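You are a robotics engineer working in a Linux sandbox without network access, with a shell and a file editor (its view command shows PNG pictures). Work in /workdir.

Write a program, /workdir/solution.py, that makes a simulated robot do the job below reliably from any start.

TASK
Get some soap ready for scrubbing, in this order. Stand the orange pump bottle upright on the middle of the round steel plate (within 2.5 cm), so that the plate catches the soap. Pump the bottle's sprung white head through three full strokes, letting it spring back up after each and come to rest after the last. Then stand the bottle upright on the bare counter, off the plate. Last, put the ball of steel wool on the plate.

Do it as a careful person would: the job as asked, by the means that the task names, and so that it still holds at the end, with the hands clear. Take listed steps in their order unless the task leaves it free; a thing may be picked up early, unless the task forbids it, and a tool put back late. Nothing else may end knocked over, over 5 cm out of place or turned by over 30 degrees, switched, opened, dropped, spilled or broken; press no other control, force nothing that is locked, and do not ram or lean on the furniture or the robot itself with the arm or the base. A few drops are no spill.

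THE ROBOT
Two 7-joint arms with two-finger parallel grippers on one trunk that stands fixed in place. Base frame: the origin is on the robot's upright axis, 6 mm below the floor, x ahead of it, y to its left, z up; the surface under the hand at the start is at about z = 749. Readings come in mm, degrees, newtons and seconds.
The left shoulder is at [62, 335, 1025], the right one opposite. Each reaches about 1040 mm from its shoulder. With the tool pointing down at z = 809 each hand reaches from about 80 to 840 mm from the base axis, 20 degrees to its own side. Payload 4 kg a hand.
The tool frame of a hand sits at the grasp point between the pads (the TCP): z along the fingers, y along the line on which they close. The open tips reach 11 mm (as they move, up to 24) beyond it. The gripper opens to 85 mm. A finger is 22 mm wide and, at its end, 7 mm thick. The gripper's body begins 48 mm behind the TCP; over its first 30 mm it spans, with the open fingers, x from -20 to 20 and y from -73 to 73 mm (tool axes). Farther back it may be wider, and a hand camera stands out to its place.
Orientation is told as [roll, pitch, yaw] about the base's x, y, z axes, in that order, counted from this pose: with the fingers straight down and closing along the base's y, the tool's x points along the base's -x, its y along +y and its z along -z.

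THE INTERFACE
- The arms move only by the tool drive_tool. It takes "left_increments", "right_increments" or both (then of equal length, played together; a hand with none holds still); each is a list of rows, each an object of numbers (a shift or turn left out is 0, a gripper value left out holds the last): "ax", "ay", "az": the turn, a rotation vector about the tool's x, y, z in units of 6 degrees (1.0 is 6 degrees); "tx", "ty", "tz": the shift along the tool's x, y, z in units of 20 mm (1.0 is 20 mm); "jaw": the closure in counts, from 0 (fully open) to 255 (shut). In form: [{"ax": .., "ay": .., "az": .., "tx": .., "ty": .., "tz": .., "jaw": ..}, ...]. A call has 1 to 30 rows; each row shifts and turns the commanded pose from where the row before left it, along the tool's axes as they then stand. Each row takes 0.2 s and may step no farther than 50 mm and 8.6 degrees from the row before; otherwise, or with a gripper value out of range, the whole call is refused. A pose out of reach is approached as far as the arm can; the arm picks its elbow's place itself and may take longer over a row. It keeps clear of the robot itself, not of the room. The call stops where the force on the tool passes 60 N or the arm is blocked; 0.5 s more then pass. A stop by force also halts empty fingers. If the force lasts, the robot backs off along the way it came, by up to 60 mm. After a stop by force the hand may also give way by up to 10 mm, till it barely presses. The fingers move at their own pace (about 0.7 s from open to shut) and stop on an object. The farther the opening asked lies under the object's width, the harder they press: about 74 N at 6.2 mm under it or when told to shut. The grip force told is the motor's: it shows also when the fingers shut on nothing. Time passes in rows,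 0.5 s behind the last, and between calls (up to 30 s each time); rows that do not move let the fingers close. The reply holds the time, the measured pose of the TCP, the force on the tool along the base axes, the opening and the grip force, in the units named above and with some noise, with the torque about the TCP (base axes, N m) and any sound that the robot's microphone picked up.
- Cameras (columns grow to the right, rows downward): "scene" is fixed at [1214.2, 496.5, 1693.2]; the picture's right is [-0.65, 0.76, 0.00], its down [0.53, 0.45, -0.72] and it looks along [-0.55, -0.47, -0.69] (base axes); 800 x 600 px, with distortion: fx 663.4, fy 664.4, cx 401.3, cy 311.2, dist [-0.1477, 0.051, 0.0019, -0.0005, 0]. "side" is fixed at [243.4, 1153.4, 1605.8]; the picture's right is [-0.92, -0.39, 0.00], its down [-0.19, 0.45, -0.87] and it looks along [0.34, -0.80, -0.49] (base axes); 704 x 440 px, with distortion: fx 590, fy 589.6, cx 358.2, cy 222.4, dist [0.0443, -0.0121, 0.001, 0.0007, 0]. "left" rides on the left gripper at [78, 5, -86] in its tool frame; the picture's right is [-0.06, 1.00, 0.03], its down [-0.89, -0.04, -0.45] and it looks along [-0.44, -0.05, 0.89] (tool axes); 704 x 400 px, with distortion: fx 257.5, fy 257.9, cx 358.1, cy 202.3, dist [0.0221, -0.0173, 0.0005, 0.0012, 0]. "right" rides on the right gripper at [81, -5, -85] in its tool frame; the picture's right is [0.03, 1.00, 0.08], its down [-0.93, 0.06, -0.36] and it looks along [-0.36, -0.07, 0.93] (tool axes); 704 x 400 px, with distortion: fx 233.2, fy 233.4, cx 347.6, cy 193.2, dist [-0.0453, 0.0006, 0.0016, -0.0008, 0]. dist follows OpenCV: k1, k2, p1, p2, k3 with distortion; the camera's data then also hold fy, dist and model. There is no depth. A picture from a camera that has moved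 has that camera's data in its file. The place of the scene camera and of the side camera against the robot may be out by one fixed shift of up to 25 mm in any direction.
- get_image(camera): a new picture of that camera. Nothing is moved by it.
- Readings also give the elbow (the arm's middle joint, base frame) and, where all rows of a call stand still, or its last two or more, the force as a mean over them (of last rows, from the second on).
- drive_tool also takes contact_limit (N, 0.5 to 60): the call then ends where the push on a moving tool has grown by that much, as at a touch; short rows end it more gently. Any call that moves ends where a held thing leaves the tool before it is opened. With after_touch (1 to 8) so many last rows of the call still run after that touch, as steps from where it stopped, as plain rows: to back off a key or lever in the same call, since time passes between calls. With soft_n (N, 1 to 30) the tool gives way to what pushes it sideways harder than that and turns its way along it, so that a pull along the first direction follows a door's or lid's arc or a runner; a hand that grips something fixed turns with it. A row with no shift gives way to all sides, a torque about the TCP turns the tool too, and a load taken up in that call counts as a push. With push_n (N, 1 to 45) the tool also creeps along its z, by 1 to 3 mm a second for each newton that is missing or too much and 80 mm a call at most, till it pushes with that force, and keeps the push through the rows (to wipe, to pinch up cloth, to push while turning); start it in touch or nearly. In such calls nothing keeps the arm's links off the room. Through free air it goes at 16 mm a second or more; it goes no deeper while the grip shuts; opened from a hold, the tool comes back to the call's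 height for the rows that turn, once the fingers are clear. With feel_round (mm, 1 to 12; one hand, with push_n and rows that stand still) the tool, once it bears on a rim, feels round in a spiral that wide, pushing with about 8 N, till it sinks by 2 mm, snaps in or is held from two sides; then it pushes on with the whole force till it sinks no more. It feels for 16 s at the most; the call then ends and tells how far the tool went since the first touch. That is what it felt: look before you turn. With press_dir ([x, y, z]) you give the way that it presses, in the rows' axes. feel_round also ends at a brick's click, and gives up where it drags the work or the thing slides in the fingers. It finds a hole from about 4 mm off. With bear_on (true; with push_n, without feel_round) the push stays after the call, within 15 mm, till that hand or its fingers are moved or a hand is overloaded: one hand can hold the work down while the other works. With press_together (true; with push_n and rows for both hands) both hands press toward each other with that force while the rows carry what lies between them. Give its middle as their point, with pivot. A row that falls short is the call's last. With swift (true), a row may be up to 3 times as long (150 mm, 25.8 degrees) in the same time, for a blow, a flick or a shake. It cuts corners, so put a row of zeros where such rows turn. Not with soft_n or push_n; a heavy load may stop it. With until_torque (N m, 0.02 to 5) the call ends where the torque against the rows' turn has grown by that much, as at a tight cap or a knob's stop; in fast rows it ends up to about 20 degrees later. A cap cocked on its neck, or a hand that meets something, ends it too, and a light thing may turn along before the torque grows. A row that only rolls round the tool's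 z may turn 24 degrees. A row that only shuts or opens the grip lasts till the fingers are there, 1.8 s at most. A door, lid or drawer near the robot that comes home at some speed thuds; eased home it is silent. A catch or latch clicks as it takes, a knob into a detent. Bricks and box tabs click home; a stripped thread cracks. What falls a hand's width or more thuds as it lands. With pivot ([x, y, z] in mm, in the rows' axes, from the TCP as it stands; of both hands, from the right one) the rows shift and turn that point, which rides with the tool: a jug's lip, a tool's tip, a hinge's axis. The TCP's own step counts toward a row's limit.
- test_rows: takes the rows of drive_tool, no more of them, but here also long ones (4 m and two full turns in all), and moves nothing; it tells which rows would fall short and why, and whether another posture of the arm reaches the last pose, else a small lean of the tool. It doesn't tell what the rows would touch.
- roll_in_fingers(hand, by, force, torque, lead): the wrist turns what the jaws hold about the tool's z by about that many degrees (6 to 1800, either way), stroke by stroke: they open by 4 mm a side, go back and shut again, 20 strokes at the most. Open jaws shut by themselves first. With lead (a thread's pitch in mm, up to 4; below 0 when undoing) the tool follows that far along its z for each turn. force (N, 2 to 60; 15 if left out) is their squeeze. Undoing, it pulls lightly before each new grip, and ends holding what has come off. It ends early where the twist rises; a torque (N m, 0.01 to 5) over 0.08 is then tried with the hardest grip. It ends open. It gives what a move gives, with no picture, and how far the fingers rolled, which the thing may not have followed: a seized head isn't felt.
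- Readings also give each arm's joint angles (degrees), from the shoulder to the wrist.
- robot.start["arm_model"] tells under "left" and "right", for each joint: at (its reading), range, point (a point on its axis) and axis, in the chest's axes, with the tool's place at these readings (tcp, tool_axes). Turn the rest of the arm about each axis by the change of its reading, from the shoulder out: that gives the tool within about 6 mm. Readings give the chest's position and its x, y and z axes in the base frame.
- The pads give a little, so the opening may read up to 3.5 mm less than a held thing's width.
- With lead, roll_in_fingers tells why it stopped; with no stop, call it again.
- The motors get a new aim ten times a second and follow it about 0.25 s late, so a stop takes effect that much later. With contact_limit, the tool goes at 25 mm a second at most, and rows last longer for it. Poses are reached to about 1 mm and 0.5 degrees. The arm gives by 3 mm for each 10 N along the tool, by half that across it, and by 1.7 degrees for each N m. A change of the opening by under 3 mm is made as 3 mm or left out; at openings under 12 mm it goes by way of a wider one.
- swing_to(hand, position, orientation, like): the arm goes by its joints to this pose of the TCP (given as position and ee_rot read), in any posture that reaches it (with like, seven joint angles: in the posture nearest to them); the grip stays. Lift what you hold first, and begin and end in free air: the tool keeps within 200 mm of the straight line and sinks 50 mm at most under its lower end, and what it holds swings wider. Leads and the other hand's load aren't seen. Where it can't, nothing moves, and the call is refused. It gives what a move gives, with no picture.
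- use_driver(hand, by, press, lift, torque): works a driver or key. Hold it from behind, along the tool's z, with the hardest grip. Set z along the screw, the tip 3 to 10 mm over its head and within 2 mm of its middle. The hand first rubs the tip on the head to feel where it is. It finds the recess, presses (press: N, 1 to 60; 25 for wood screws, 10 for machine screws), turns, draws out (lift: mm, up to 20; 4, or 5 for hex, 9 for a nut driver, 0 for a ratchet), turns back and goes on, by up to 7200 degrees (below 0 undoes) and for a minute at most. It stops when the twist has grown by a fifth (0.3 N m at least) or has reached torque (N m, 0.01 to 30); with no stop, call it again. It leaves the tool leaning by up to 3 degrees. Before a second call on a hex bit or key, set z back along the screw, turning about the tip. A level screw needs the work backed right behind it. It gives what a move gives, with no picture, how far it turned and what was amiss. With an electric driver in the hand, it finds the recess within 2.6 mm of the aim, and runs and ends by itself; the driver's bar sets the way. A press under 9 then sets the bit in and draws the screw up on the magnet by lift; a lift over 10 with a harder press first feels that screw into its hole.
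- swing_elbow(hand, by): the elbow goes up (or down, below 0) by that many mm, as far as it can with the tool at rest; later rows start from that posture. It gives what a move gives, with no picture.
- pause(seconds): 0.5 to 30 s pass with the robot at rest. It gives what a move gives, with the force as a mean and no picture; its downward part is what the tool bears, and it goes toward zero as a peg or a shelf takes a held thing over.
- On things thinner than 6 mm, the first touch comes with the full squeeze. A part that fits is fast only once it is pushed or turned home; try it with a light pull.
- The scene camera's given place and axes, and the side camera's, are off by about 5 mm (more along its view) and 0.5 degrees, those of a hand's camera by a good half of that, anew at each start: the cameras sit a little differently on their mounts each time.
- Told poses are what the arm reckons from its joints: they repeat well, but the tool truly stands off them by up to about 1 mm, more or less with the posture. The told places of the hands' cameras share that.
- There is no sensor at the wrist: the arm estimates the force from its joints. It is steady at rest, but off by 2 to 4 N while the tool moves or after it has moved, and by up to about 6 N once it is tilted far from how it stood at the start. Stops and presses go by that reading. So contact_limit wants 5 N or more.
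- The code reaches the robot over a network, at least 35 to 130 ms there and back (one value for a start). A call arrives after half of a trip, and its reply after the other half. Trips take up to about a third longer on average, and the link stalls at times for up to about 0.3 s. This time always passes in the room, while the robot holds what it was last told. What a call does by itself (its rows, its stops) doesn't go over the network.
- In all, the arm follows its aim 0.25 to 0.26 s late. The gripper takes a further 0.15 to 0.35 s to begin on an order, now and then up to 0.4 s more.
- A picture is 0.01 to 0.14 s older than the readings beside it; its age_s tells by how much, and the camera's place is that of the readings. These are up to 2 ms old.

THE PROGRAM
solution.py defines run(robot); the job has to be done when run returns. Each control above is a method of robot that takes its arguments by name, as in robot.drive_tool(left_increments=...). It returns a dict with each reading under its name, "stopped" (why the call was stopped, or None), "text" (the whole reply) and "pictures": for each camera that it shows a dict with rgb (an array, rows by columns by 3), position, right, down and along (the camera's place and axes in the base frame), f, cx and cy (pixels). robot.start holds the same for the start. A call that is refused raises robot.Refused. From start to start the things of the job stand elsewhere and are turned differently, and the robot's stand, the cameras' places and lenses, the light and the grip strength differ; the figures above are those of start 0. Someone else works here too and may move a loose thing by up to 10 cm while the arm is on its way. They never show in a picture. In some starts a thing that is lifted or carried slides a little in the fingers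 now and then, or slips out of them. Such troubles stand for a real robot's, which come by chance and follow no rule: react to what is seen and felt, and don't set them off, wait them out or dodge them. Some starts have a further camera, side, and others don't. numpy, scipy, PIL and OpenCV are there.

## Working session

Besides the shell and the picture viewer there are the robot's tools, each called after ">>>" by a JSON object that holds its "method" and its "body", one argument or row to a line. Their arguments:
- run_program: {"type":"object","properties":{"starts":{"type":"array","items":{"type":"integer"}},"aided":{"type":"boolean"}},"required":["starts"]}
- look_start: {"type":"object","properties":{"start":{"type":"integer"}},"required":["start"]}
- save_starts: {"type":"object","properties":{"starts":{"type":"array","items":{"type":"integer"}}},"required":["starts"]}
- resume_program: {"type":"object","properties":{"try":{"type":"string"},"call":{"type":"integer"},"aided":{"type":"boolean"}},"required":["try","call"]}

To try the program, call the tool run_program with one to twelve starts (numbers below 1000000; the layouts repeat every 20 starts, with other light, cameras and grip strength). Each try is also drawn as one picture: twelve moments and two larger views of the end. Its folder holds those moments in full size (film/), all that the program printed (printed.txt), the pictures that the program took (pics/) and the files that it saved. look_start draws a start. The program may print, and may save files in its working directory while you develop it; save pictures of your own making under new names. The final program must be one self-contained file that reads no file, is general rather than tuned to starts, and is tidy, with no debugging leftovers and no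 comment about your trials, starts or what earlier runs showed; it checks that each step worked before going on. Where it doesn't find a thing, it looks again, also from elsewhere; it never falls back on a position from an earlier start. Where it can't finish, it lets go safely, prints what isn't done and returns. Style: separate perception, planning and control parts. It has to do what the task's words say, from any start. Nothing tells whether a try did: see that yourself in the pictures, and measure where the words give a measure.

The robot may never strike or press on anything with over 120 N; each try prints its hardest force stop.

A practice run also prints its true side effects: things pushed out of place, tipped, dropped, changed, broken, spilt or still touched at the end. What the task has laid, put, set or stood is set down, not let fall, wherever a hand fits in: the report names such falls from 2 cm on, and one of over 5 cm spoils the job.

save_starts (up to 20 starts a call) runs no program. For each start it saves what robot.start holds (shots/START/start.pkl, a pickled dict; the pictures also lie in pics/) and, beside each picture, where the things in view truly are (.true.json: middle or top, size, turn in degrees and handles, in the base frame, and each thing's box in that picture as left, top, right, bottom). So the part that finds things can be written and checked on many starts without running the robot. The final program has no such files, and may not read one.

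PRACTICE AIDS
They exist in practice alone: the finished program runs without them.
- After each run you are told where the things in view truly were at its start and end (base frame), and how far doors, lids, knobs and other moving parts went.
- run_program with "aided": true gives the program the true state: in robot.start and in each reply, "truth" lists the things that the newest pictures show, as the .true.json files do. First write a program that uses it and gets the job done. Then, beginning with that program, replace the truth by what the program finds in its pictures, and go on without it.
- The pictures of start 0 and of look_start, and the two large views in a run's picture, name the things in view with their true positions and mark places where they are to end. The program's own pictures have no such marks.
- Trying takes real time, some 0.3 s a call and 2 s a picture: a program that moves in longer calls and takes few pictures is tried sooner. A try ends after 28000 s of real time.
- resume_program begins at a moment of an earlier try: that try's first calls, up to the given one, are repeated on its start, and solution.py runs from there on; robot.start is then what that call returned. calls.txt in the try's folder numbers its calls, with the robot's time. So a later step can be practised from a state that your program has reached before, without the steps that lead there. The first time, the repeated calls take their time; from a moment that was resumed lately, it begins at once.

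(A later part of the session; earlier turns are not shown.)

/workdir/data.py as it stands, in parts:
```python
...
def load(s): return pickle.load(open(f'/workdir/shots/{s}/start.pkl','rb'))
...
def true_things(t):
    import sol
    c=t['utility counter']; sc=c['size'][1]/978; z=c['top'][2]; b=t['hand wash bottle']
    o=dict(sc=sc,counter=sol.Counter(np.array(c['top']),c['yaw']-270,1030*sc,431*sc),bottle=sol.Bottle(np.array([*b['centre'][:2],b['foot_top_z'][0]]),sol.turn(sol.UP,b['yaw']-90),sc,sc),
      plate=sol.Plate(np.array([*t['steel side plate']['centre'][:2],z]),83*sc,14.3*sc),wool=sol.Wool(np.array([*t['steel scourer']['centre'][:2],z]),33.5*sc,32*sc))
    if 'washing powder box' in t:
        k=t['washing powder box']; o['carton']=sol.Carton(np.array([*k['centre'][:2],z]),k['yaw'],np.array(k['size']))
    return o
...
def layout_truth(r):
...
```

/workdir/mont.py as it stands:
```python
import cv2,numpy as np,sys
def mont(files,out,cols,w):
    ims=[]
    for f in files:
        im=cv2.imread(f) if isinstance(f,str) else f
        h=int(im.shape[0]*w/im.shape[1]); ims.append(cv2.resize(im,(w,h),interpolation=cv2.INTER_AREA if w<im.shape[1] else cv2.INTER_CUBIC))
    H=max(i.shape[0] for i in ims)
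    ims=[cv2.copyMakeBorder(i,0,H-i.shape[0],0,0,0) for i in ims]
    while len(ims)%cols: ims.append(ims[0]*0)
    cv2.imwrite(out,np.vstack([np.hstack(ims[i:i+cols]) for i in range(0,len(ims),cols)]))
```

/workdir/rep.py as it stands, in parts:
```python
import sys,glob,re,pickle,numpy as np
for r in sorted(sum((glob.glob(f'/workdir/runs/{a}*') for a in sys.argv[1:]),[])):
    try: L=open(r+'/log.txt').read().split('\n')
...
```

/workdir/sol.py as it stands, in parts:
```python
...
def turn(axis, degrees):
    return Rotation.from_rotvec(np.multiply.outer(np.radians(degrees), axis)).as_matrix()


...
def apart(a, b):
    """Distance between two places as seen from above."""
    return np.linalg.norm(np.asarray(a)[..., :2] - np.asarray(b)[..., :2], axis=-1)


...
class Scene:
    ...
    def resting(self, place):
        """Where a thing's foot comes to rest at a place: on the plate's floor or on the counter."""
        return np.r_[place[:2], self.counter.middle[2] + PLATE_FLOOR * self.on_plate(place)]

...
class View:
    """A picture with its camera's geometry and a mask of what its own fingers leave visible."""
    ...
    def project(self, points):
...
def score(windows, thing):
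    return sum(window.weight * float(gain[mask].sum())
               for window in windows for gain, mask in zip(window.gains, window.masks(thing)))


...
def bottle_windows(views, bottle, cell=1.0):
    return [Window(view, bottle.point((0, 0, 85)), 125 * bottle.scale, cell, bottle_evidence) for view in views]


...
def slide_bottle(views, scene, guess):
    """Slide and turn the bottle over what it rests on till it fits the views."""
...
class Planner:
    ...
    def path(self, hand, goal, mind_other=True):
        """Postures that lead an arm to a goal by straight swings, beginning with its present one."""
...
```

>>> {"method": "run_program", "body": {
  "starts": [7002,7005,7007,7011,7012,7015,7016,7017,7018,7019]
}}

```text
start 7002: the program ran to its end; ended at 291 s after 198 calls; force stops 0; side effects: none; picture: runs/031_start7002/film.png
truly, at the start (base frame, mm): hand wash bottle middle [702.0, -132.0, 927.0], turned 15.0 degrees; steel side plate middle [662.0, 73.0, 867.0], turned -132.0 degrees; hand wash pump middle [708.0, -154.0, 1028.0], slid to -0.0 (shut 0.0, open 17.0); utility counter top [751.0, 42.0, 859.0], turned 139.0 degrees; steel scourer middle [759.0, 225.0, 877.0]; lantern charging cradle middle [523.0, -288.0, 875.0], turned -131.0 degrees; lantern charger wall switch middle [675.0, -404.0, 1057.0], turned to -11.0 degrees (shut -11.0, open 11.0)
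truly, at the end (base frame, mm): hand wash bottle middle [541.0, -66.0, 927.0], turned 19.0 degrees; steel side plate middle [663.0, 73.0, 867.0], turned -132.0 degrees; hand wash pump middle [549.0, -88.0, 1028.0], slid to -0.0 (shut 0.0, open 17.0); utility counter top [751.0, 42.0, 859.0], turned 139.0 degrees; steel scourer middle [663.0, 77.0, 881.0]; yard door bolt middle [286.0, -552.0, 1162.0], slid to 0.0 (shut 0.0, open 52.0)
truly, parts that move: hand wash pump slides from 0 (shut) to 17 (open) mm: -0 at the start, -0 to 16.8 on the way, -0 at the end; lantern charger wall switch turns from -11 (shut) to 11 (open) degrees: -11 at the start, -11 to -11 on the way, -11 at the end; yard door bolt slides from 0 (shut) to 52 (open) mm: 0 at the start, 0 to 0 on the way, 0 at the end; top utility drawer slides from 0 (shut) to 336 (open) mm: 0 at the start, 0 to 0 on the way, 0 at the end
Done: find the things
Done: feel the counter's height
Done: stand the bottle on the plate
Done: pump three full strokes
Done: stand the bottle on the bare counter
Done: put the steel wool on the plate
Done: check the result

start 7005: the program ran to its end; ended at 272 s after 177 calls; force stops 0; side effects: none; picture: runs/031_start7005/film.png
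truly, at the start (base frame, mm): hand wash bottle middle [287.0, -227.0, 753.0], turned -125.0 degrees; steel side plate middle [648.0, 57.0, 699.0], turned -118.0 degrees; hand wash pump middle [270.0, -215.0, 844.0], slid to -0.0 (shut 0.0, open 15.0); utility counter top [720.0, -28.0, 692.0], turned 136.0 degrees; steel scourer middle [809.0, 107.0, 708.0]; lantern charger wall switch middle [625.0, -424.0, 853.0], turned to -11.0 degrees (shut -11.0, open 11.0); lantern charging cradle plug middle [576.0, -482.0, 849.0], turned -134.0 degrees; yard door bolt middle [267.0, -534.0, 939.0], slid to 0.0 (shut 0.0, open 47.0); lantern charging cradle middle [496.0, -311.0, 705.0], turned -134.0 degrees; lantern charging cradle cord middle [556.0, -450.0, 729.0]; checked towel middle [488.0, 558.0, 947.0], its own corners [[595.0, 474.0, 819.0], [409.0, 656.0, 809.0], [379.0, 637.0, 819.0], [571.0, 464.0, 810.0]], 9% lying open
truly, at the end (base frame, mm): hand wash bottle middle [555.0, -84.0, 753.0], turned -177.0 degrees; steel side plate middle [648.0, 57.0, 699.0], turned -118.0 degrees; hand wash pump middle [554.0, -63.0, 844.0], slid to -0.0 (shut 0.0, open 15.0); utility counter top [720.0, -28.0, 692.0], turned 136.0 degrees; steel scourer middle [648.0, 58.0, 712.0]
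truly, parts that move: hand wash pump slides from 0 (shut) to 15 (open) mm: -0 at the start, -0 to 15.1 on the way, -0 at the end; lantern charger wall switch turns from -11 (shut) to 11 (open) degrees: -11 at the start, -11 to -11 on the way, -11 at the end; yard door bolt slides from 0 (shut) to 47 (open) mm: 0 at the start, 0 to 0 on the way, 0 at the end; laundry cupboard door turns from 0 (shut) to 105 (open) degrees: 0 at the start, 0 to 0 on the way, 0 at the end; top utility drawer slides from 0 (shut) to 302 (open) mm: 0 at the start, 0 to 0 on the way, 0 at the end; middle utility drawer slides from 0 (shut) to 302 (open) mm: 0 at the start, 0 to 0 on the way, 0 at the end
Done: find the things
Done: feel the counter's height
Done: stand the bottle on the plate
Done: pump three full strokes
Done: stand the bottle on the bare counter
Done: put the steel wool on the plate
Done: check the result

start 7007: the program ran to its end; ended at 241 s after 174 calls; force stops 0; side effects: none; picture: runs/031_start7007/film.png
truly, at the start (base frame, mm): hand wash bottle middle [411.0, -149.0, 787.0], turned -80.0 degrees; steel side plate middle [703.0, -122.0, 731.0], turned -88.0 degrees; hand wash pump middle [390.0, -152.0, 880.0], slid to -0.0 (shut 0.0, open 15.0); utility counter top [731.0, 52.0, 724.0], turned 142.0 degrees; steel scourer middle [629.0, 150.0, 741.0]; lantern charging cradle plug middle [634.0, -426.0, 886.0], turned -128.0 degrees; lantern charger wall switch middle [677.0, -362.0, 890.0], turned to -11.0 degrees (shut -11.0, open 11.0); yard door bolt middle [324.0, -512.0, 979.0], slid to 0.0 (shut 0.0, open 48.0); lantern charging cradle cord middle [609.0, -395.0, 763.0]; lantern charging cradle middle [533.0,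 -260.0, 738.0], turned -128.0 degrees
truly, at the end (base frame, mm): hand wash bottle middle [413.0, -186.0, 787.0], turned -106.0 degrees; steel side plate middle [704.0, -122.0, 731.0], turned -88.0 degrees; hand wash pump middle [392.0, -180.0, 880.0], slid to -0.0 (shut 0.0, open 15.0); utility counter top [731.0, 52.0, 724.0], turned 142.0 degrees; steel scourer middle [700.0, -122.0, 745.0]; checked towel middle [433.0, 623.0, 989.0], its own corners [[549.0, 550.0, 858.0], [343.0, 716.0, 849.0], [316.0, 692.0, 855.0], [528.0, 534.0, 848.0]], 10% lying open; yard door bolt middle [324.0, -512.0, 979.0], slid to 0.0 (shut 0.0, open 48.0)
truly, parts that move: hand wash pump slides from 0 (shut) to 15 (open) mm: -0 at the start, -0 to 15.5 on the way, -0 at the end; lantern charger wall switch turns from -11 (shut) to 11 (open) degrees: -11 at the start, -11 to -11 on the way, -11 at the end; yard door bolt slides from 0 (shut) to 48 (open) mm: 0 at the start, 0 to 0 on the way, 0 at the end; laundry cupboard door turns from 0 (shut) to 105 (open) degrees: 0 at the start, 0 to 0 on the way, 0 at the end; top utility drawer slides from 0 (shut) to 309 (open) mm: 0 at the start, 0 to 0 on the way, 0 at the end
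Done: find the things
Done: feel the counter's height
Done: stand the bottle on the plate
Done: pump three full strokes
Done: stand the bottle on the bare counter
Done: put the steel wool on the plate
Done: check the result

start 7011: the program ran to its end; ended at 294 s after 191 calls; force stops 0; side effects: none; picture: runs/031_start7011/film.png
truly, at the start (base frame, mm): hand wash bottle middle [602.0, -76.0, 777.0], turned -177.0 degrees; steel side plate middle [730.0, 86.0, 722.0], turned 46.0 degrees; hand wash pump middle [600.0, -55.0, 869.0], slid to -0.0 (shut 0.0, open 15.0); utility counter top [748.0, 48.0, 715.0], turned 139.0 degrees; steel scourer middle [837.0, 184.0, 732.0]; lantern charger wall switch middle [674.0, -358.0, 882.0], turned to -11.0 degrees (shut -11.0, open 11.0); lantern charging cradle plug middle [628.0, -419.0, 878.0], turned -131.0 degrees; lantern charging cradle middle [537.0, -250.0, 729.0], turned -131.0 degrees; lantern charging cradle cord middle [605.0, -387.0, 754.0]; yard door bolt middle [319.0, -488.0, 970.0], slid to 0.0 (shut 0.0, open 48.0); checked towel middle [483.0, 625.0, 982.0], its own corners [[595.0, 547.0, 853.0], [398.0, 718.0, 841.0], [370.0, 700.0, 852.0], [572.0, 534.0, 842.0]], 9% lying open
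truly, at the end (base frame, mm): hand wash bottle middle [668.0, -74.0, 777.0], turned -132.0 degrees; steel side plate middle [730.0, 85.0, 722.0], turned 46.0 degrees; hand wash pump middle [652.0, -60.0, 869.0], slid to -0.0 (shut 0.0, open 15.0); utility counter top [748.0, 48.0, 715.0], turned 139.0 degrees; steel scourer middle [727.0, 83.0, 736.0]; yard door bolt middle [319.0, -488.0, 970.0], slid to 0.0 (shut 0.0, open 48.0)
truly, parts that move: hand wash pump slides from 0 (shut) to 15 (open) mm: -0 at the start, -0 to 15.3 on the way, -0 at the end; lantern charger wall switch turns from -11 (shut) to 11 (open) degrees: -11 at the start, -11 to -11 on the way, -11 at the end; yard door bolt slides from 0 (shut) to 48 (open) mm: 0 at the start, 0 to 0 on the way, 0 at the end
Done: find the things
Done: feel the counter's height
Done: stand the bottle on the plate
Done: pump three full strokes
Done: stand the bottle on the bare counter
Done: put the steel wool on the plate
Done: check the result

start 7012: the program ran to its end; ended at 299 s after 204 calls; force stops 0; side effects: none; picture: runs/031_start7012/film.png
truly, at the start (base frame, mm): hand wash bottle middle [525.0, -133.0, 839.0], turned -21.0 degrees; steel side plate middle [717.0, 33.0, 778.0], turned 125.0 degrees; hand wash pump middle [517.0, -155.0, 941.0], slid to -0.0 (shut 0.0, open 17.0); utility counter top [850.0, -53.0, 770.0], turned 138.0 degrees; steel scourer middle [787.0, 166.0, 788.0]; lantern charging cradle middle [610.0, -381.0, 784.0], turned -132.0 degrees
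truly, at the end (base frame, mm): hand wash bottle middle [778.0, -137.0, 839.0], turned -44.0 degrees; steel side plate middle [718.0, 33.0, 778.0], turned 125.0 degrees; hand wash pump middle [762.0, -154.0, 941.0], slid to -0.0 (shut 0.0, open 17.0); utility counter top [850.0, -53.0, 770.0], turned 138.0 degrees; steel scourer middle [717.0, 34.0, 792.0]; yard door bolt middle [363.0, -642.0, 1040.0], slid to 0.0 (shut 0.0, open 53.0)
truly, parts that move: hand wash pump slides from 0 (shut) to 17 (open) mm: -0 at the start, -0 to 17 on the way, -0 at the end; lantern charger wall switch turns from -11 (shut) to 11 (open) degrees: -11 at the start, -11 to -11 on the way, -11 at the end; yard door bolt slides from 0 (shut) to 53 (open) mm: 0 at the start, 0 to 0 on the way, 0 at the end; top utility drawer slides from 0 (shut) to 340 (open) mm: 0 at the start, 0 to 0 on the way, 0 at the end
Done: find the things
Done: feel the counter's height
Done: stand the bottle on the plate
Done: pump three full strokes
Done: stand the bottle on the bare counter
Done: put the steel wool on the plate
Done: check the result

start 7015: the program ran to its end; ended at 268 s after 193 calls; force stops 0; side effects: none; picture: runs/031_start7015/film.png
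truly, at the start (base frame, mm): hand wash bottle middle [692.0, -136.0, 720.0], turned 128.0 degrees; steel side plate middle [655.0, 81.0, 667.0], turned 4.0 degrees; hand wash pump middle [707.0, -124.0, 809.0], slid to -0.0 (shut 0.0, open 15.0); utility counter top [775.0, 43.0, 660.0], turned 135.0 degrees; steel scourer middle [783.0, 263.0, 676.0]; lantern charger wall switch middle [682.0, -344.0, 814.0], turned to -11.0 degrees (shut -11.0, open 11.0); lantern charging cradle plug middle [634.0, -400.0, 810.0], turned -135.0 degrees; yard door bolt middle [332.0, -451.0, 895.0], slid to 0.0 (shut 0.0, open 46.0); lantern charging cradle middle [556.0, -233.0, 673.0], turned -135.0 degrees; lantern charging cradle cord middle [614.0, -370.0, 695.0]; checked towel middle [550.0, 615.0, 900.0], its own corners [[652.0, 534.0, 774.0], [471.0, 713.0, 766.0], [443.0, 689.0, 772.0], [631.0, 522.0, 766.0]], 10% lying open
truly, at the end (base frame, mm): hand wash bottle middle [576.0, -68.0, 720.0], turned 127.0 degrees; steel side plate middle [655.0, 81.0, 667.0], turned 4.0 degrees; hand wash pump middle [592.0, -56.0, 809.0], slid to -0.0 (shut 0.0, open 15.0); utility counter top [775.0, 43.0, 660.0], turned 135.0 degrees; steel scourer middle [650.0, 81.0, 680.0]
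truly, parts that move: hand wash pump slides from 0 (shut) to 15 (open) mm: -0 at the start, -0 to 14.8 on the way, -0 at the end; lantern charger wall switch turns from -11 (shut) to 11 (open) degrees: -11 at the start, -11 to -11 on the way, -11 at the end; yard door bolt slides from 0 (shut) to 46 (open) mm: 0 at the start, 0 to 0 on the way, 0 at the end; laundry cupboard door turns from 0 (shut) to 105 (open) degrees: 0 at the start, 0 to 0 on the way, 0 at the end; top utility drawer slides from 0 (shut) to 295 (open) mm: 0 at the start, 0 to 0 on the way, 0 at the end
Done: find the things
Done: feel the counter's height
Done: stand the bottle on the plate
Done: pump three full strokes
Done: stand the bottle on the bare counter
Done: put the steel wool on the plate
Done: check the result

start 7016: the program ran to its end; ended at 255 s after 183 calls; force stops 0; side effects: none; picture: runs/031_start7016/film.png
truly, at the start (base frame, mm): hand wash bottle middle [613.0, -155.0, 830.0], turned -114.0 degrees; steel side plate middle [739.0, -57.0, 777.0], turned 130.0 degrees; hand wash pump middle [594.0, -146.0, 919.0], slid to -0.0 (shut 0.0, open 15.0); utility counter top [807.0, -10.0, 769.0], turned 136.0 degrees; steel scourer middle [883.0, 152.0, 786.0]; yard door bolt middle [370.0, -515.0, 1041.0], slid to 0.0 (shut 0.0, open 46.0); lantern charging cradle middle [591.0, -291.0, 784.0], turned -134.0 degrees; lantern charging cradle plug middle [673.0, -459.0, 942.0], turned -134.0 degrees; lantern charger wall switch middle [720.0, -401.0, 946.0], turned to -11.0 degrees (shut -11.0, open 11.0); lantern charging cradle cord middle [652.0, -424.0, 815.0]
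truly, at the end (base frame, mm): hand wash bottle middle [759.0, -222.0, 830.0], turned -91.0 degrees; steel side plate middle [740.0, -56.0, 777.0], turned 130.0 degrees; hand wash pump middle [738.0, -222.0, 919.0], slid to -0.0 (shut 0.0, open 15.0); utility counter top [807.0, -10.0, 769.0], turned 136.0 degrees; steel scourer middle [740.0, -58.0, 789.0]; yard door bolt middle [370.0, -515.0, 1041.0], slid to 0.0 (shut 0.0, open 46.0)
truly, parts that move: hand wash pump slides from 0 (shut) to 15 (open) mm: -0 at the start, -0 to 14.9 on the way, -0 at the end; yard door bolt slides from 0 (shut) to 46 (open) mm: 0 at the start, 0 to 0 on the way, 0 at the end; lantern charger wall switch turns from -11 (shut) to 11 (open) degrees: -11 at the start, -11 to -11 on the way, -11 at the end; top utility drawer slides from 0 (shut) to 297 (open) mm: 45.5 at the start, 45.5 to 45.5 on the way, 45.5 at the end
Done: find the things
Done: feel the counter's height
Done: stand the bottle on the plate
Done: pump three full strokes
Done: stand the bottle on the bare counter
Done: put the steel wool on the plate
Done: check the result

start 7017: the program ran to its end; ended at 253 s after 178 calls; force stops 0; side effects: none; picture: runs/031_start7017/film.png
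truly, at the start (base frame, mm): hand wash bottle middle [498.0, -177.0, 839.0], turned 24.0 degrees; steel side plate middle [649.0, 81.0, 779.0], turned -136.0 degrees; hand wash pump middle [507.0, -198.0, 941.0], slid to -0.0 (shut 0.0, open 17.0); utility counter top [811.0, 67.0, 771.0], turned 142.0 degrees; steel scourer middle [765.0, 302.0, 789.0]; lantern charging cradle middle [596.0, -273.0, 786.0], turned -128.0 degrees; yard door bolt middle [369.0, -548.0, 1048.0], slid to 0.0 (shut 0.0, open 53.0); lantern charger wall switch middle [753.0, -383.0, 951.0], turned to -11.0 degrees (shut -11.0, open 11.0); lantern charging cradle plug middle [706.0, -453.0, 947.0], turned -128.0 degrees
truly, at the end (base frame, mm): hand wash bottle middle [530.0, -61.0, 839.0], turned 25.0 degrees; steel side plate middle [650.0, 81.0, 779.0], turned -137.0 degrees; hand wash pump middle [539.0, -82.0, 941.0], slid to -0.0 (shut 0.0, open 17.0); utility counter top [811.0, 67.0, 771.0], turned 142.0 degrees; steel scourer middle [645.0, 84.0, 793.0]; yard door bolt middle [369.0, -548.0, 1048.0], slid to 0.0 (shut 0.0, open 53.0)
truly, parts that move: hand wash pump slides from 0 (shut) to 17 (open) mm: -0 at the start, -0 to 16.9 on the way, -0 at the end; yard door bolt slides from 0 (shut) to 53 (open) mm: 0 at the start, 0 to 0 on the way, 0 at the end; lantern charger wall switch turns from -11 (shut) to 11 (open) degrees: -11 at the start, -11 to -11 on the way, -11 at the end; bag clip arm turns from 0 (shut) to 60 (open) degrees: -0 at the start, -0 to -0 on the way, -0 at the end; top utility drawer slides from 0 (shut) to 337 (open) mm: 45.8 at the start, 45.8 to 45.8 on the way, 45.8 at the end; bag clip arm turns from 0 (shut) to 60 (open) degrees: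 -0 at the start, -0 to -0 on the way, -0 at the end; bag clip arm turns from 0 (shut) to 60 (open) degrees: -0 at the start, -0 to -0 on the way, -0 at the end
Done: find the things
Done: feel the counter's height
Done: stand the bottle on the plate
Done: pump three full strokes
Done: stand the bottle on the bare counter
Done: put the steel wool on the plate
Done: check the result

start 7018: the program ran to its end; ended at 262 s after 183 calls; force stops 0; side effects: none; picture: runs/031_start7018/film.png
truly, at the start (base frame, mm): hand wash bottle middle [515.0, -134.0, 812.0], turned 175.0 degrees; steel side plate middle [714.0, -220.0, 759.0], turned 128.0 degrees; hand wash pump middle [516.0, -113.0, 902.0], slid to -0.0 (shut 0.0, open 15.0); utility counter top [766.0, -103.0, 752.0], turned 132.0 degrees; steel scourer middle [798.0, -30.0, 768.0]; yard door bolt middle [288.0, -572.0, 1019.0], slid to 0.0 (shut 0.0, open 47.0); lantern charger wall switch middle [647.0, -487.0, 926.0], turned to -11.0 degrees (shut -11.0, open 11.0); lantern charging cradle plug middle [595.0, -541.0, 922.0], turned -138.0 degrees; lantern charging cradle middle [527.0, -367.0, 766.0], turned -138.0 degrees; lantern charging cradle cord middle [576.0, -505.0, 795.0]; checked towel middle [578.0, 488.0, 1040.0], its own corners [[675.0, 399.0, 914.0], [506.0, 590.0, 906.0], [476.0, 571.0, 909.0], [653.0, 388.0, 904.0]], 10% lying open
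truly, at the end (base frame, mm): hand wash bottle middle [424.0, -263.0, 812.0], turned 148.0 degrees; steel side plate middle [714.0, -220.0, 759.0], turned 128.0 degrees; hand wash pump middle [435.0, -246.0, 902.0], slid to -0.0 (shut 0.0, open 15.0); utility counter top [766.0, -103.0, 752.0], turned 132.0 degrees; steel scourer middle [717.0, -222.0, 772.0]; checked towel middle [578.0, 488.0, 1040.0], its own corners [[675.0, 399.0, 914.0], [506.0, 590.0, 906.0], [476.0, 571.0, 909.0], [653.0, 388.0, 904.0]], 10% lying open
truly, parts that move: hand wash pump slides from 0 (shut) to 15 (open) mm: -0 at the start, -0 to 14.9 on the way, -0 at the end; yard door bolt slides from 0 (shut) to 47 (open) mm: 0 at the start, 0 to 0 on the way, 0 at the end; lantern charger wall switch turns from -11 (shut) to 11 (open) degrees: -11 at the start, -11 to -11 on the way, -11 at the end; top utility drawer slides from 0 (shut) to 298 (open) mm: 0 at the start, 0 to 0 on the way, 0 at the end
Done: find the things
Done: feel the counter's height
Done: stand the bottle on the plate
Done: pump three full strokes
Done: stand the bottle on the bare counter
Done: put the steel wool on the plate
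Done: check the result

start 7019: the program ran to its end; ended at 266 s after 188 calls; force stops 0; side effects: none; picture: runs/031_start7019/film.png
truly, at the start (base frame, mm): hand wash bottle middle [360.0, -343.0, 758.0], turned -62.0 degrees; steel side plate middle [641.0, -61.0, 704.0], turned -70.0 degrees; hand wash pump middle [342.0, -352.0, 849.0], slid to -0.0 (shut 0.0, open 15.0); utility counter top [752.0, -109.0, 697.0], turned 131.0 degrees; steel scourer middle [842.0, -36.0, 714.0]; lantern charging cradle plug middle [570.0, -546.0, 855.0], turned -139.0 degrees; lantern charger wall switch middle [623.0, -493.0, 859.0], turned to -11.0 degrees (shut -11.0, open 11.0); yard door bolt middle [260.0, -570.0, 945.0], slid to 0.0 (shut 0.0, open 47.0); lantern charging cradle cord middle [553.0, -512.0, 735.0]; lantern charging cradle middle [505.0, -369.0, 711.0], turned -139.0 degrees
truly, at the end (base frame, mm): hand wash bottle middle [674.0, -259.0, 758.0], turned -62.0 degrees; steel side plate middle [637.0, -63.0, 704.0], turned -70.0 degrees; hand wash pump middle [656.0, -268.0, 849.0], slid to -0.0 (shut 0.0, open 15.0); utility counter top [752.0, -109.0, 697.0], turned 131.0 degrees; steel scourer middle [635.0, -62.0, 717.0]; yard door bolt middle [260.0, -570.0, 945.0], slid to 0.0 (shut 0.0, open 47.0)
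truly, parts that move: hand wash pump slides from 0 (shut) to 15 (open) mm: -0 at the start, -0 to 15 on the way, -0 at the end; lantern charger wall switch turns from -11 (shut) to 11 (open) degrees: -11 at the start, -11 to -11 on the way, -11 at the end; yard door bolt slides from 0 (shut) to 47 (open) mm: 0 at the start, 0 to 0 on the way, 0 at the end; laundry cupboard door turns from 0 (shut) to 105 (open) degrees: 0 at the start, 0 to 0 on the way, 0 at the end; top utility drawer slides from 0 (shut) to 300 (open) mm: 0 at the start, 0 to 0 on the way, 0 at the end
Done: find the things
Done: feel the counter's height
Done: stand the bottle on the plate
Done: pump three full strokes
Done: stand the bottle on the bare counter
Done: put the steel wool on the plate
Done: check the result
```

```bash
cd /workdir; ls runs/030_start7000 runs/030_start7000/pics | head -70 | tr '\n' ' '; sed -n '70,76p' runs/030_start7000/calls.txt | cut -c1-260
```

```text
runs/030_start7000: calls.txt film film.png pics printed.txt solution.py  runs/030_start7000/pics: 000_left.json 000_left.png 000_right.json 000_right.png 000_scene.json 000_scene.png 000_side.json 000_side.png 002_left.json 002_left.png 004_right.json 004_right.png 007_left.json 007_left.png 009_left.json 009_left.png 012_left.json 012_left.png 026_left.json 026_left.png 029_left.json 029_left.png 034_right.json 034_right.png 037_right.json 037_right.png 039_right.json 039_right.png 042_scene.json 042_scene.png 043_side.json 043_side.png 046_left.json 046_left.png 047_right.json 047_right.png 048_scene.json 048_scene.png 049_side.json 049_side.png 056_right.json 056_right.png 061_right.json 061_right.png 064_right.json 064_right.png 065_right.json 065_right.png 093_right.json 093_right.png 121_right.json 121_right.png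 153_right.json 153_right.png 156_right.json 156_right.png 158_right.json 158_right.png 160_scene.json 160_scene.png 161_side.json 70 119.5 s drive_tool
71 120.3 s drive_tool
72 121.1 s drive_tool
73 124.5 s drive_tool
74 125.3 s drive_tool
75 128.0 s pause
76 128.1 s get_image
```

```bash
cd /workdir && export OMP_NUM_THREADS=1; cat runs/030_start7000/pics/093_right.json | tr -d ' \n' | cut -c1-400; echo; cat > verify.py <<'E'
from data import *; import sol,cv2,sys; from mont import mont
def pic(f):
    j=json.load(open(f[:-3]+'json')); j['rgb']=cv2.imread(f)[...,::-1]; return sol.View('x',j,None)
ims=[]
for r in sorted(sum((glob.glob(f'/workdir/runs/{a}*') for a in sys.argv[1:]),[]),key=lambda r:r[-4:]):
    calls=[l.split() for l in open(r+'/calls.txt') if l[0].isdigit()]; pauses=[int(c[0]) for c in calls if c[3]=='pause']
    P={int(os.path.basename(f)[:3]):f for f in glob.glob(r+'/pics/*.png')}
    T=true_things(layout_truth(r)); T.pop('sc'); S=sol.Scene(**T); o=[]
    for p in pauses:
        v=pic(P[max(k for k in P if k<p)]); best=None
        for y in range(0,360,60):
            b=sol.slide_bottle([v],S,sol.replace(S.bottle,foot=S.resting(S.plate.foot),axes=sol.turn(sol.UP,y))); sc=sol.score(sol.bottle_windows([v],b),b)
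            if best is None or sc>best[0]: best=(sc,b)
        o.append(round(float(sol.apart(best[1].foot,S.plate.foot))))
    k=sorted(k for k in P if k<pauses[0])[-4]; v=pic(P[k]); c=v.project(S.plate.foot+30*sol.UP).astype(int)
    im=cv2.getRectSubPix(v.rgb[...,::-1].copy(),(230,230),(float(c[0]),float(c[1]))); cv2.putText(im,r[-4:],(3,16),0,.55,(0,255,255),2); ims.append(im)
    print(r[-4:],'strokes',len(pauses),'off',o,'scene pics',sum('scene' in f for k,f in P.items() if k),'pics',len(P),{' '.join(c[4:])[:40] for c in calls if len(c)>4})
mont(ims,'m1.png',7,230)
E
python3 verify.py 030 031
```

```text
{"position":[720.1,-127.1,1034.1],"right":[0.8925,-0.4419,-0.0901],"down":[-0.3665,-0.827,0.4264],"along":[-0.263,-0.3476,-0.9],"f":219.3,"cx":366.3,"cy":204.3,"fy":218.9,"dist":[-0.0298,0.0165,0.0002,0.0003,0],"model":"radial","age_s":0.119}

7000 strokes 3 off [6, 7, 8] scene pics 4 pics 39 set()
7001 strokes 3 off [6, 6, 7] scene pics 4 pics 39 set()
7002 strokes 3 off [5, 4, 4] scene pics 4 pics 44 set()
7003 strokes 3 off [10, 10, 9] scene pics 4 pics 39 set()
7004 strokes 3 off [4, 4, 4] scene pics 4 pics 44 set()
7005 strokes 3 off [4, 4, 4] scene pics 4 pics 39 set()
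7006 strokes 3 off [7, 8, 8] scene pics 4 pics 39 set()
7007 strokes 3 off [5, 5, 6] scene pics 3 pics 38 set()
7008 strokes 3 off [12, 11, 5] scene pics 4 pics 37 set()
7009 strokes 3 off [7, 6, 6] scene pics 4 pics 38 set()
7010 strokes 3 off [2, 3, 3] scene pics 4 pics 39 set()
7011 strokes 3 off [5, 4, 4] scene pics 4 pics 44 set()
7012 strokes 3 off [6, 6, 6] scene pics 4 pics 44 set()
7013 strokes 3 off [4, 4, 4] scene pics 4 pics 39 set()
7014 strokes 3 off [5, 5, 5] scene pics 4 pics 39 set()
7015 strokes 3 off [4, 5, 6] scene pics 4 pics 39 set()
7016 strokes 3 off [8, 9, 10] scene pics 4 pics 39 set()
7017 strokes 3 off [7, 6, 5] scene pics 4 pics 39 set()
7018 strokes 3 off [2, 1, 2] scene pics 4 pics 39 set()
7019 strokes 3 off [3, 4, 4] scene pics 4 pics 39 set()
```

View /workdir/m1.png

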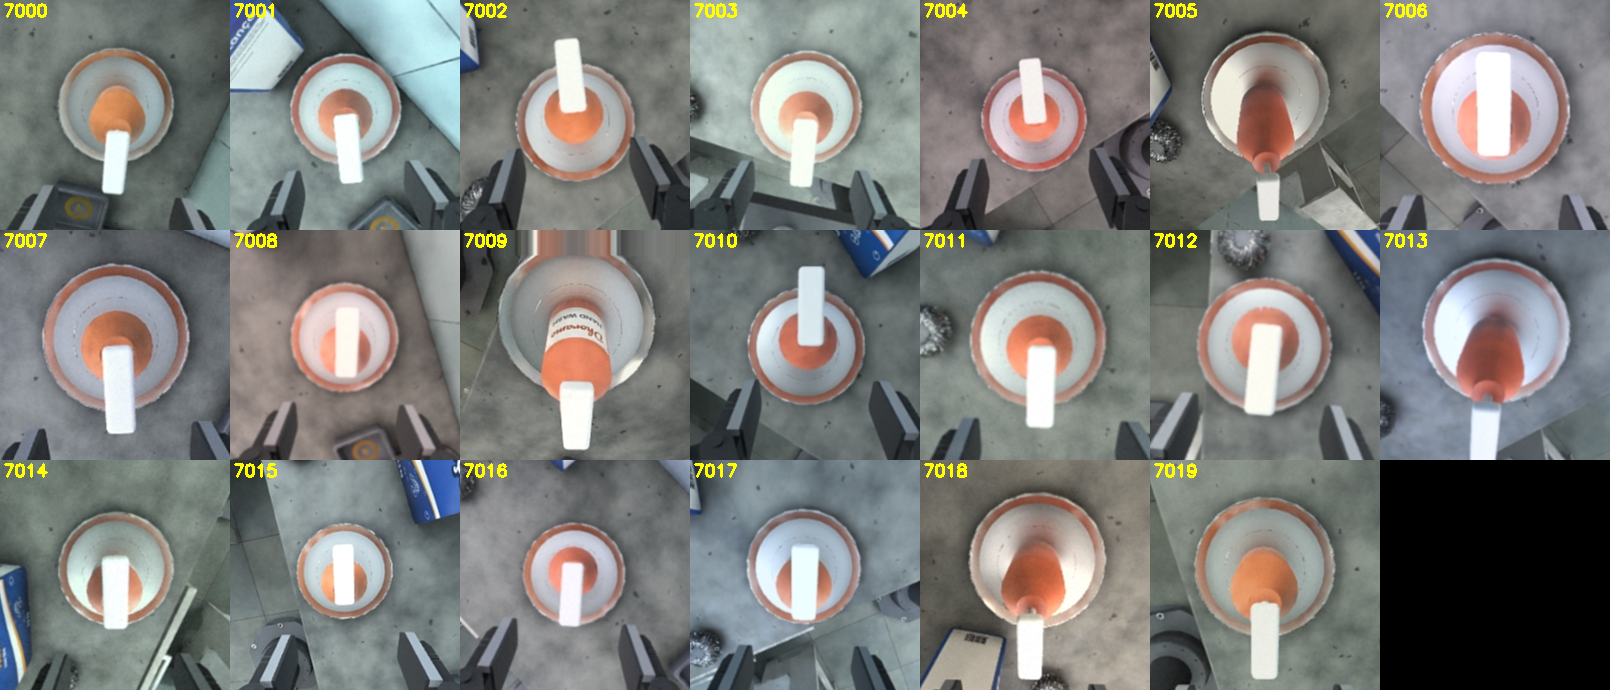

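```bash
cd /workdir && ls runs/031_start7007/pics/*.png | xargs -n1 basename | sed 's/.png//' | tr '\n' ' '; echo; for s in 031_start7002 030_start7004 031_start7011 031_start7012 030_start7008 030_start7009; do ls runs/$s/pics/*.png | xargs -n1 basename | sed 's/.png//; s/_\(..\).*/\1/' | tr '\n' ' '; echo; done; python3 - <<'E'
import glob,cv2
from mont import mont
F=sorted(glob.glob('runs/031_start7007/pics/*.png'))[-12:-3]
ims=[cv2.putText(cv2.resize(cv2.imread(f),(480,280)),f[-13:-4],(5,20),0,.6,(0,255,255),2) for f in F]; mont(ims,'m1.png',3,480)
E
```

```text
000_left 000_right 000_scene 000_side 002_left 004_right 010_right 013_left 015_left 025_left 027_left 032_right 035_right 037_right 039_scene 040_side 043_left 044_right 045_side 052_right 057_right 060_right 061_right 092_right 121_right 156_right 158_right 160_right 162_scene 163_side 165_left 166_right 167_side 168_scene 175_right 182_right 184_right 186_right 190_right 196_right 199_right 
000le 000ri 000sc 000si 002le 004ri 012le 014le 017le 026le 029le 034le 037le 039le 045le 047le 052le 054le 057le 059sc 060si 062le 063ri 064sc 065si 072le 077le 079le 080le 114le 147le 184le 186le 189le 191sc 192si 194le 195ri 196sc 197si 203le 208le 210le 212le 216le 222le 224le 
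000le 000ri 000sc 000si 002le 004ri 009ri 012le 014le 024le 027le 032le 035le 037le 041le 044le 049le 051le 054le 056sc 057si 059le 060ri 062sc 063si 070le 075le 077le 078le 104le 131le 164le 167le 169le 171sc 172si 174le 175ri 176sc 177si 183le 188le 190le 192le 196le 202le 205le 
000le 000ri 000sc 000si 002le 004ri 011ri 017le 019le 031le 033le 038le 041le 043le 047ri 050le 055le 057le 060le 062sc 063si 066le 067ri 068sc 069si 076le 081le 083le 084le 114le 144le 178le 180le 182le 185sc 186si 188le 189ri 190sc 191si 197le 203le 205le 207le 211le 218le 220le 
000le 000ri 000sc 000si 002le 004ri 009ri 012le 014le 025le 027le 035ri 038ri 040ri 044ri 046le 053ri 055ri 058ri 060sc 061si 064le 065ri 066sc 067si 074ri 080le 083le 084le 117le 150le 189ri 191ri 193ri 195sc 196si 198le 199ri 200sc 201si 207ri 213le 215le 217le 221le 227le 231le 
000le 000ri 000sc 000si 002le 004ri 012le 014le 017le 028le 031le 036ri 039ri 041ri 044sc 045si 049le 050ri 051sc 058ri 063ri 066ri 067ri 100ri 133ri 169ri 171ri 174ri 176sc 177si 179le 180ri 181sc 188ri 195ri 197ri 199ri 203ri 209ri 212ri 
000le 000ri 000sc 000si 002le 004ri 007le 009le 012le 025le 027le 034le 037le 039le 042sc 043si 047le 048ri 049sc 056le 061le 064le 065le 093le 121le 153le 156le 158le 160sc 161si 163le 164ri 165sc 166si 173le 179le 182le 184le 187le 194le 197le 
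```

View /workdir/m1.png

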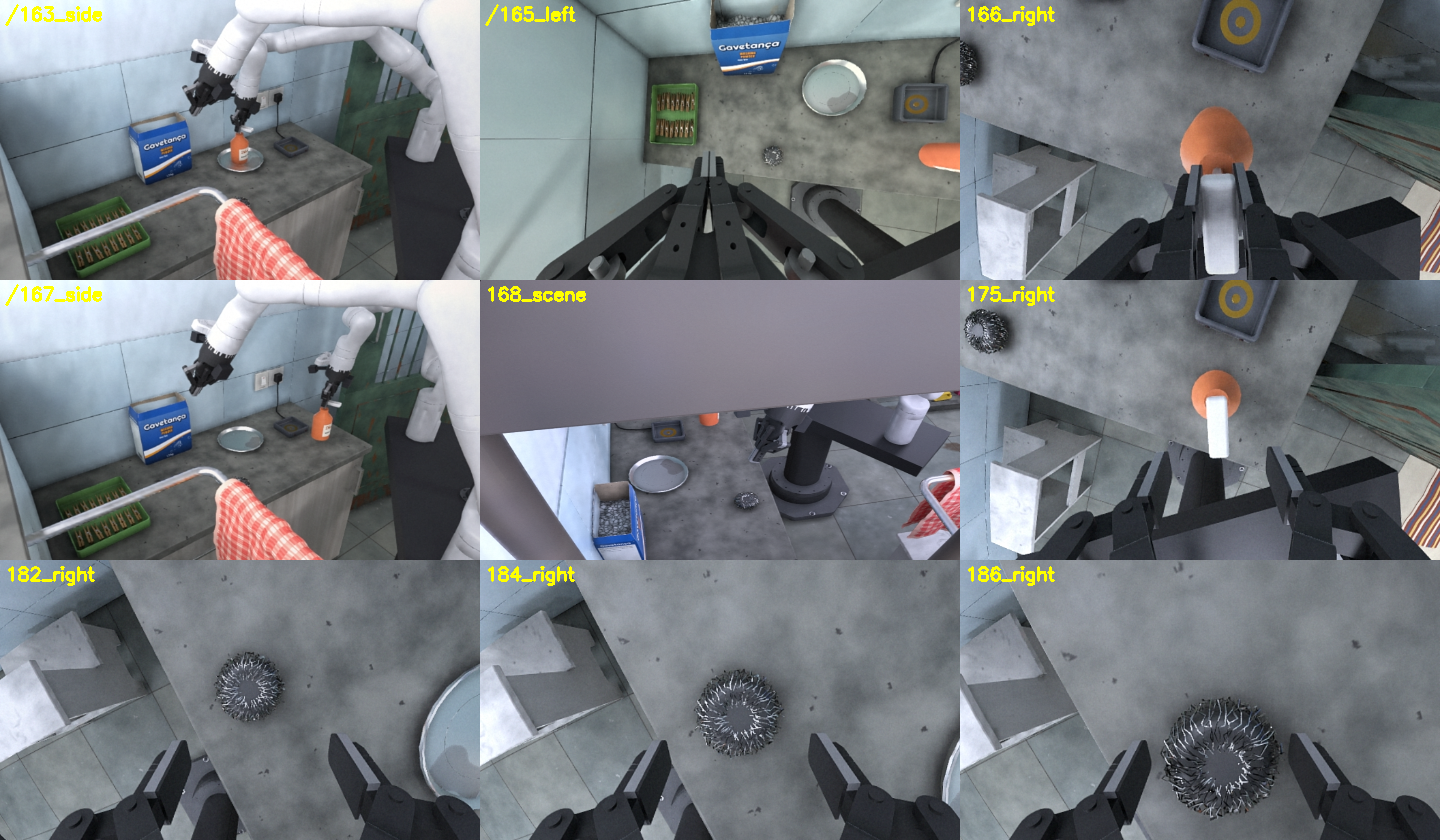

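```bash
cd /workdir && python3 - <<'E'
import glob,cv2
from mont import mont
ims=[]
for r in '031_start7002 030_start7004 031_start7011 031_start7012'.split():
    F=sorted(glob.glob(f'runs/{r}/pics/*.png'))[11:15]
    ims+=[cv2.putText(cv2.imread(f),r[-4:]+' '+f.split('/')[-1][:-4],(5,30),0,1,(0,255,255),2) for f in F]
mont(ims,'m1.png',4,400)
E
cmp solution.py final_v2.py && cmp solution.py runs/031_start7019/solution.py && echo same; grep -n "#" solution.py | grep -v -- "-----"
```

```text
same
100:# The things
330:# Perception
905:# Planning
1283:# Control
```

View /workdir/m1.png

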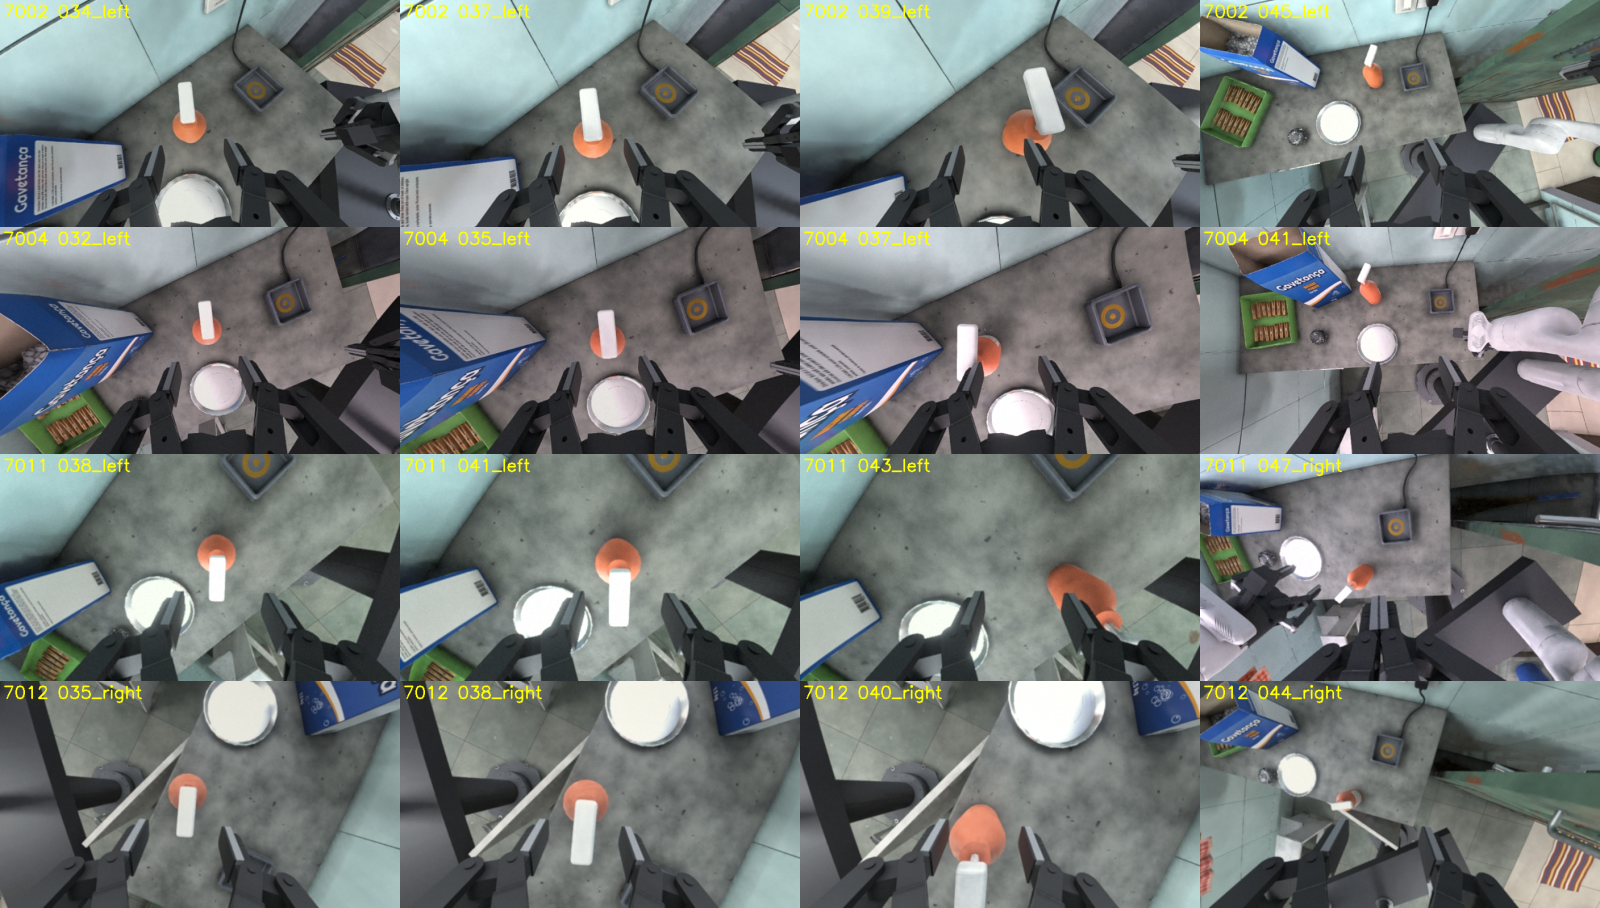

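View /workdir/runs/031_start7019/film.png

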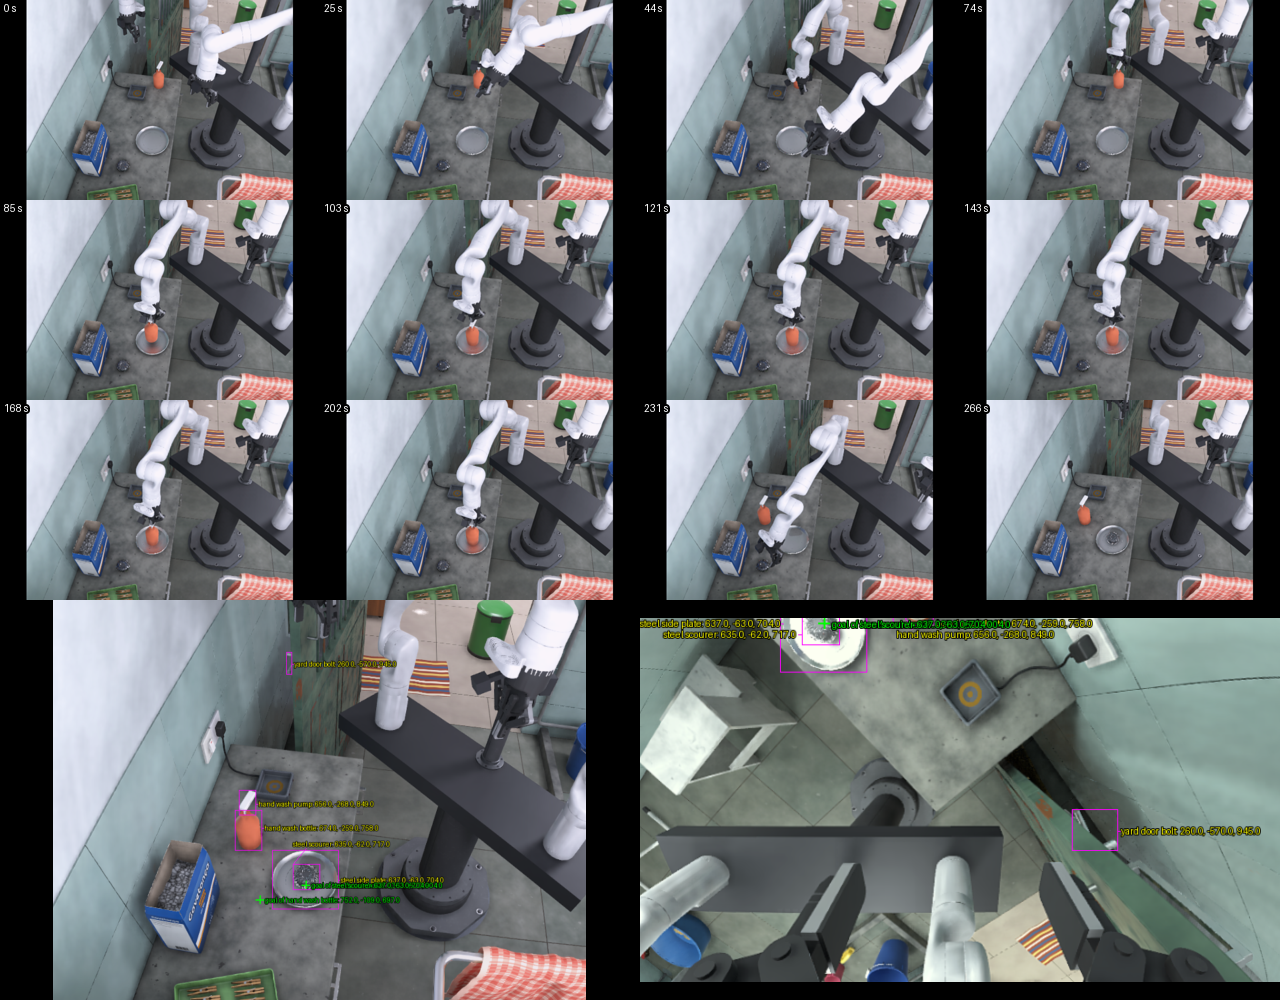

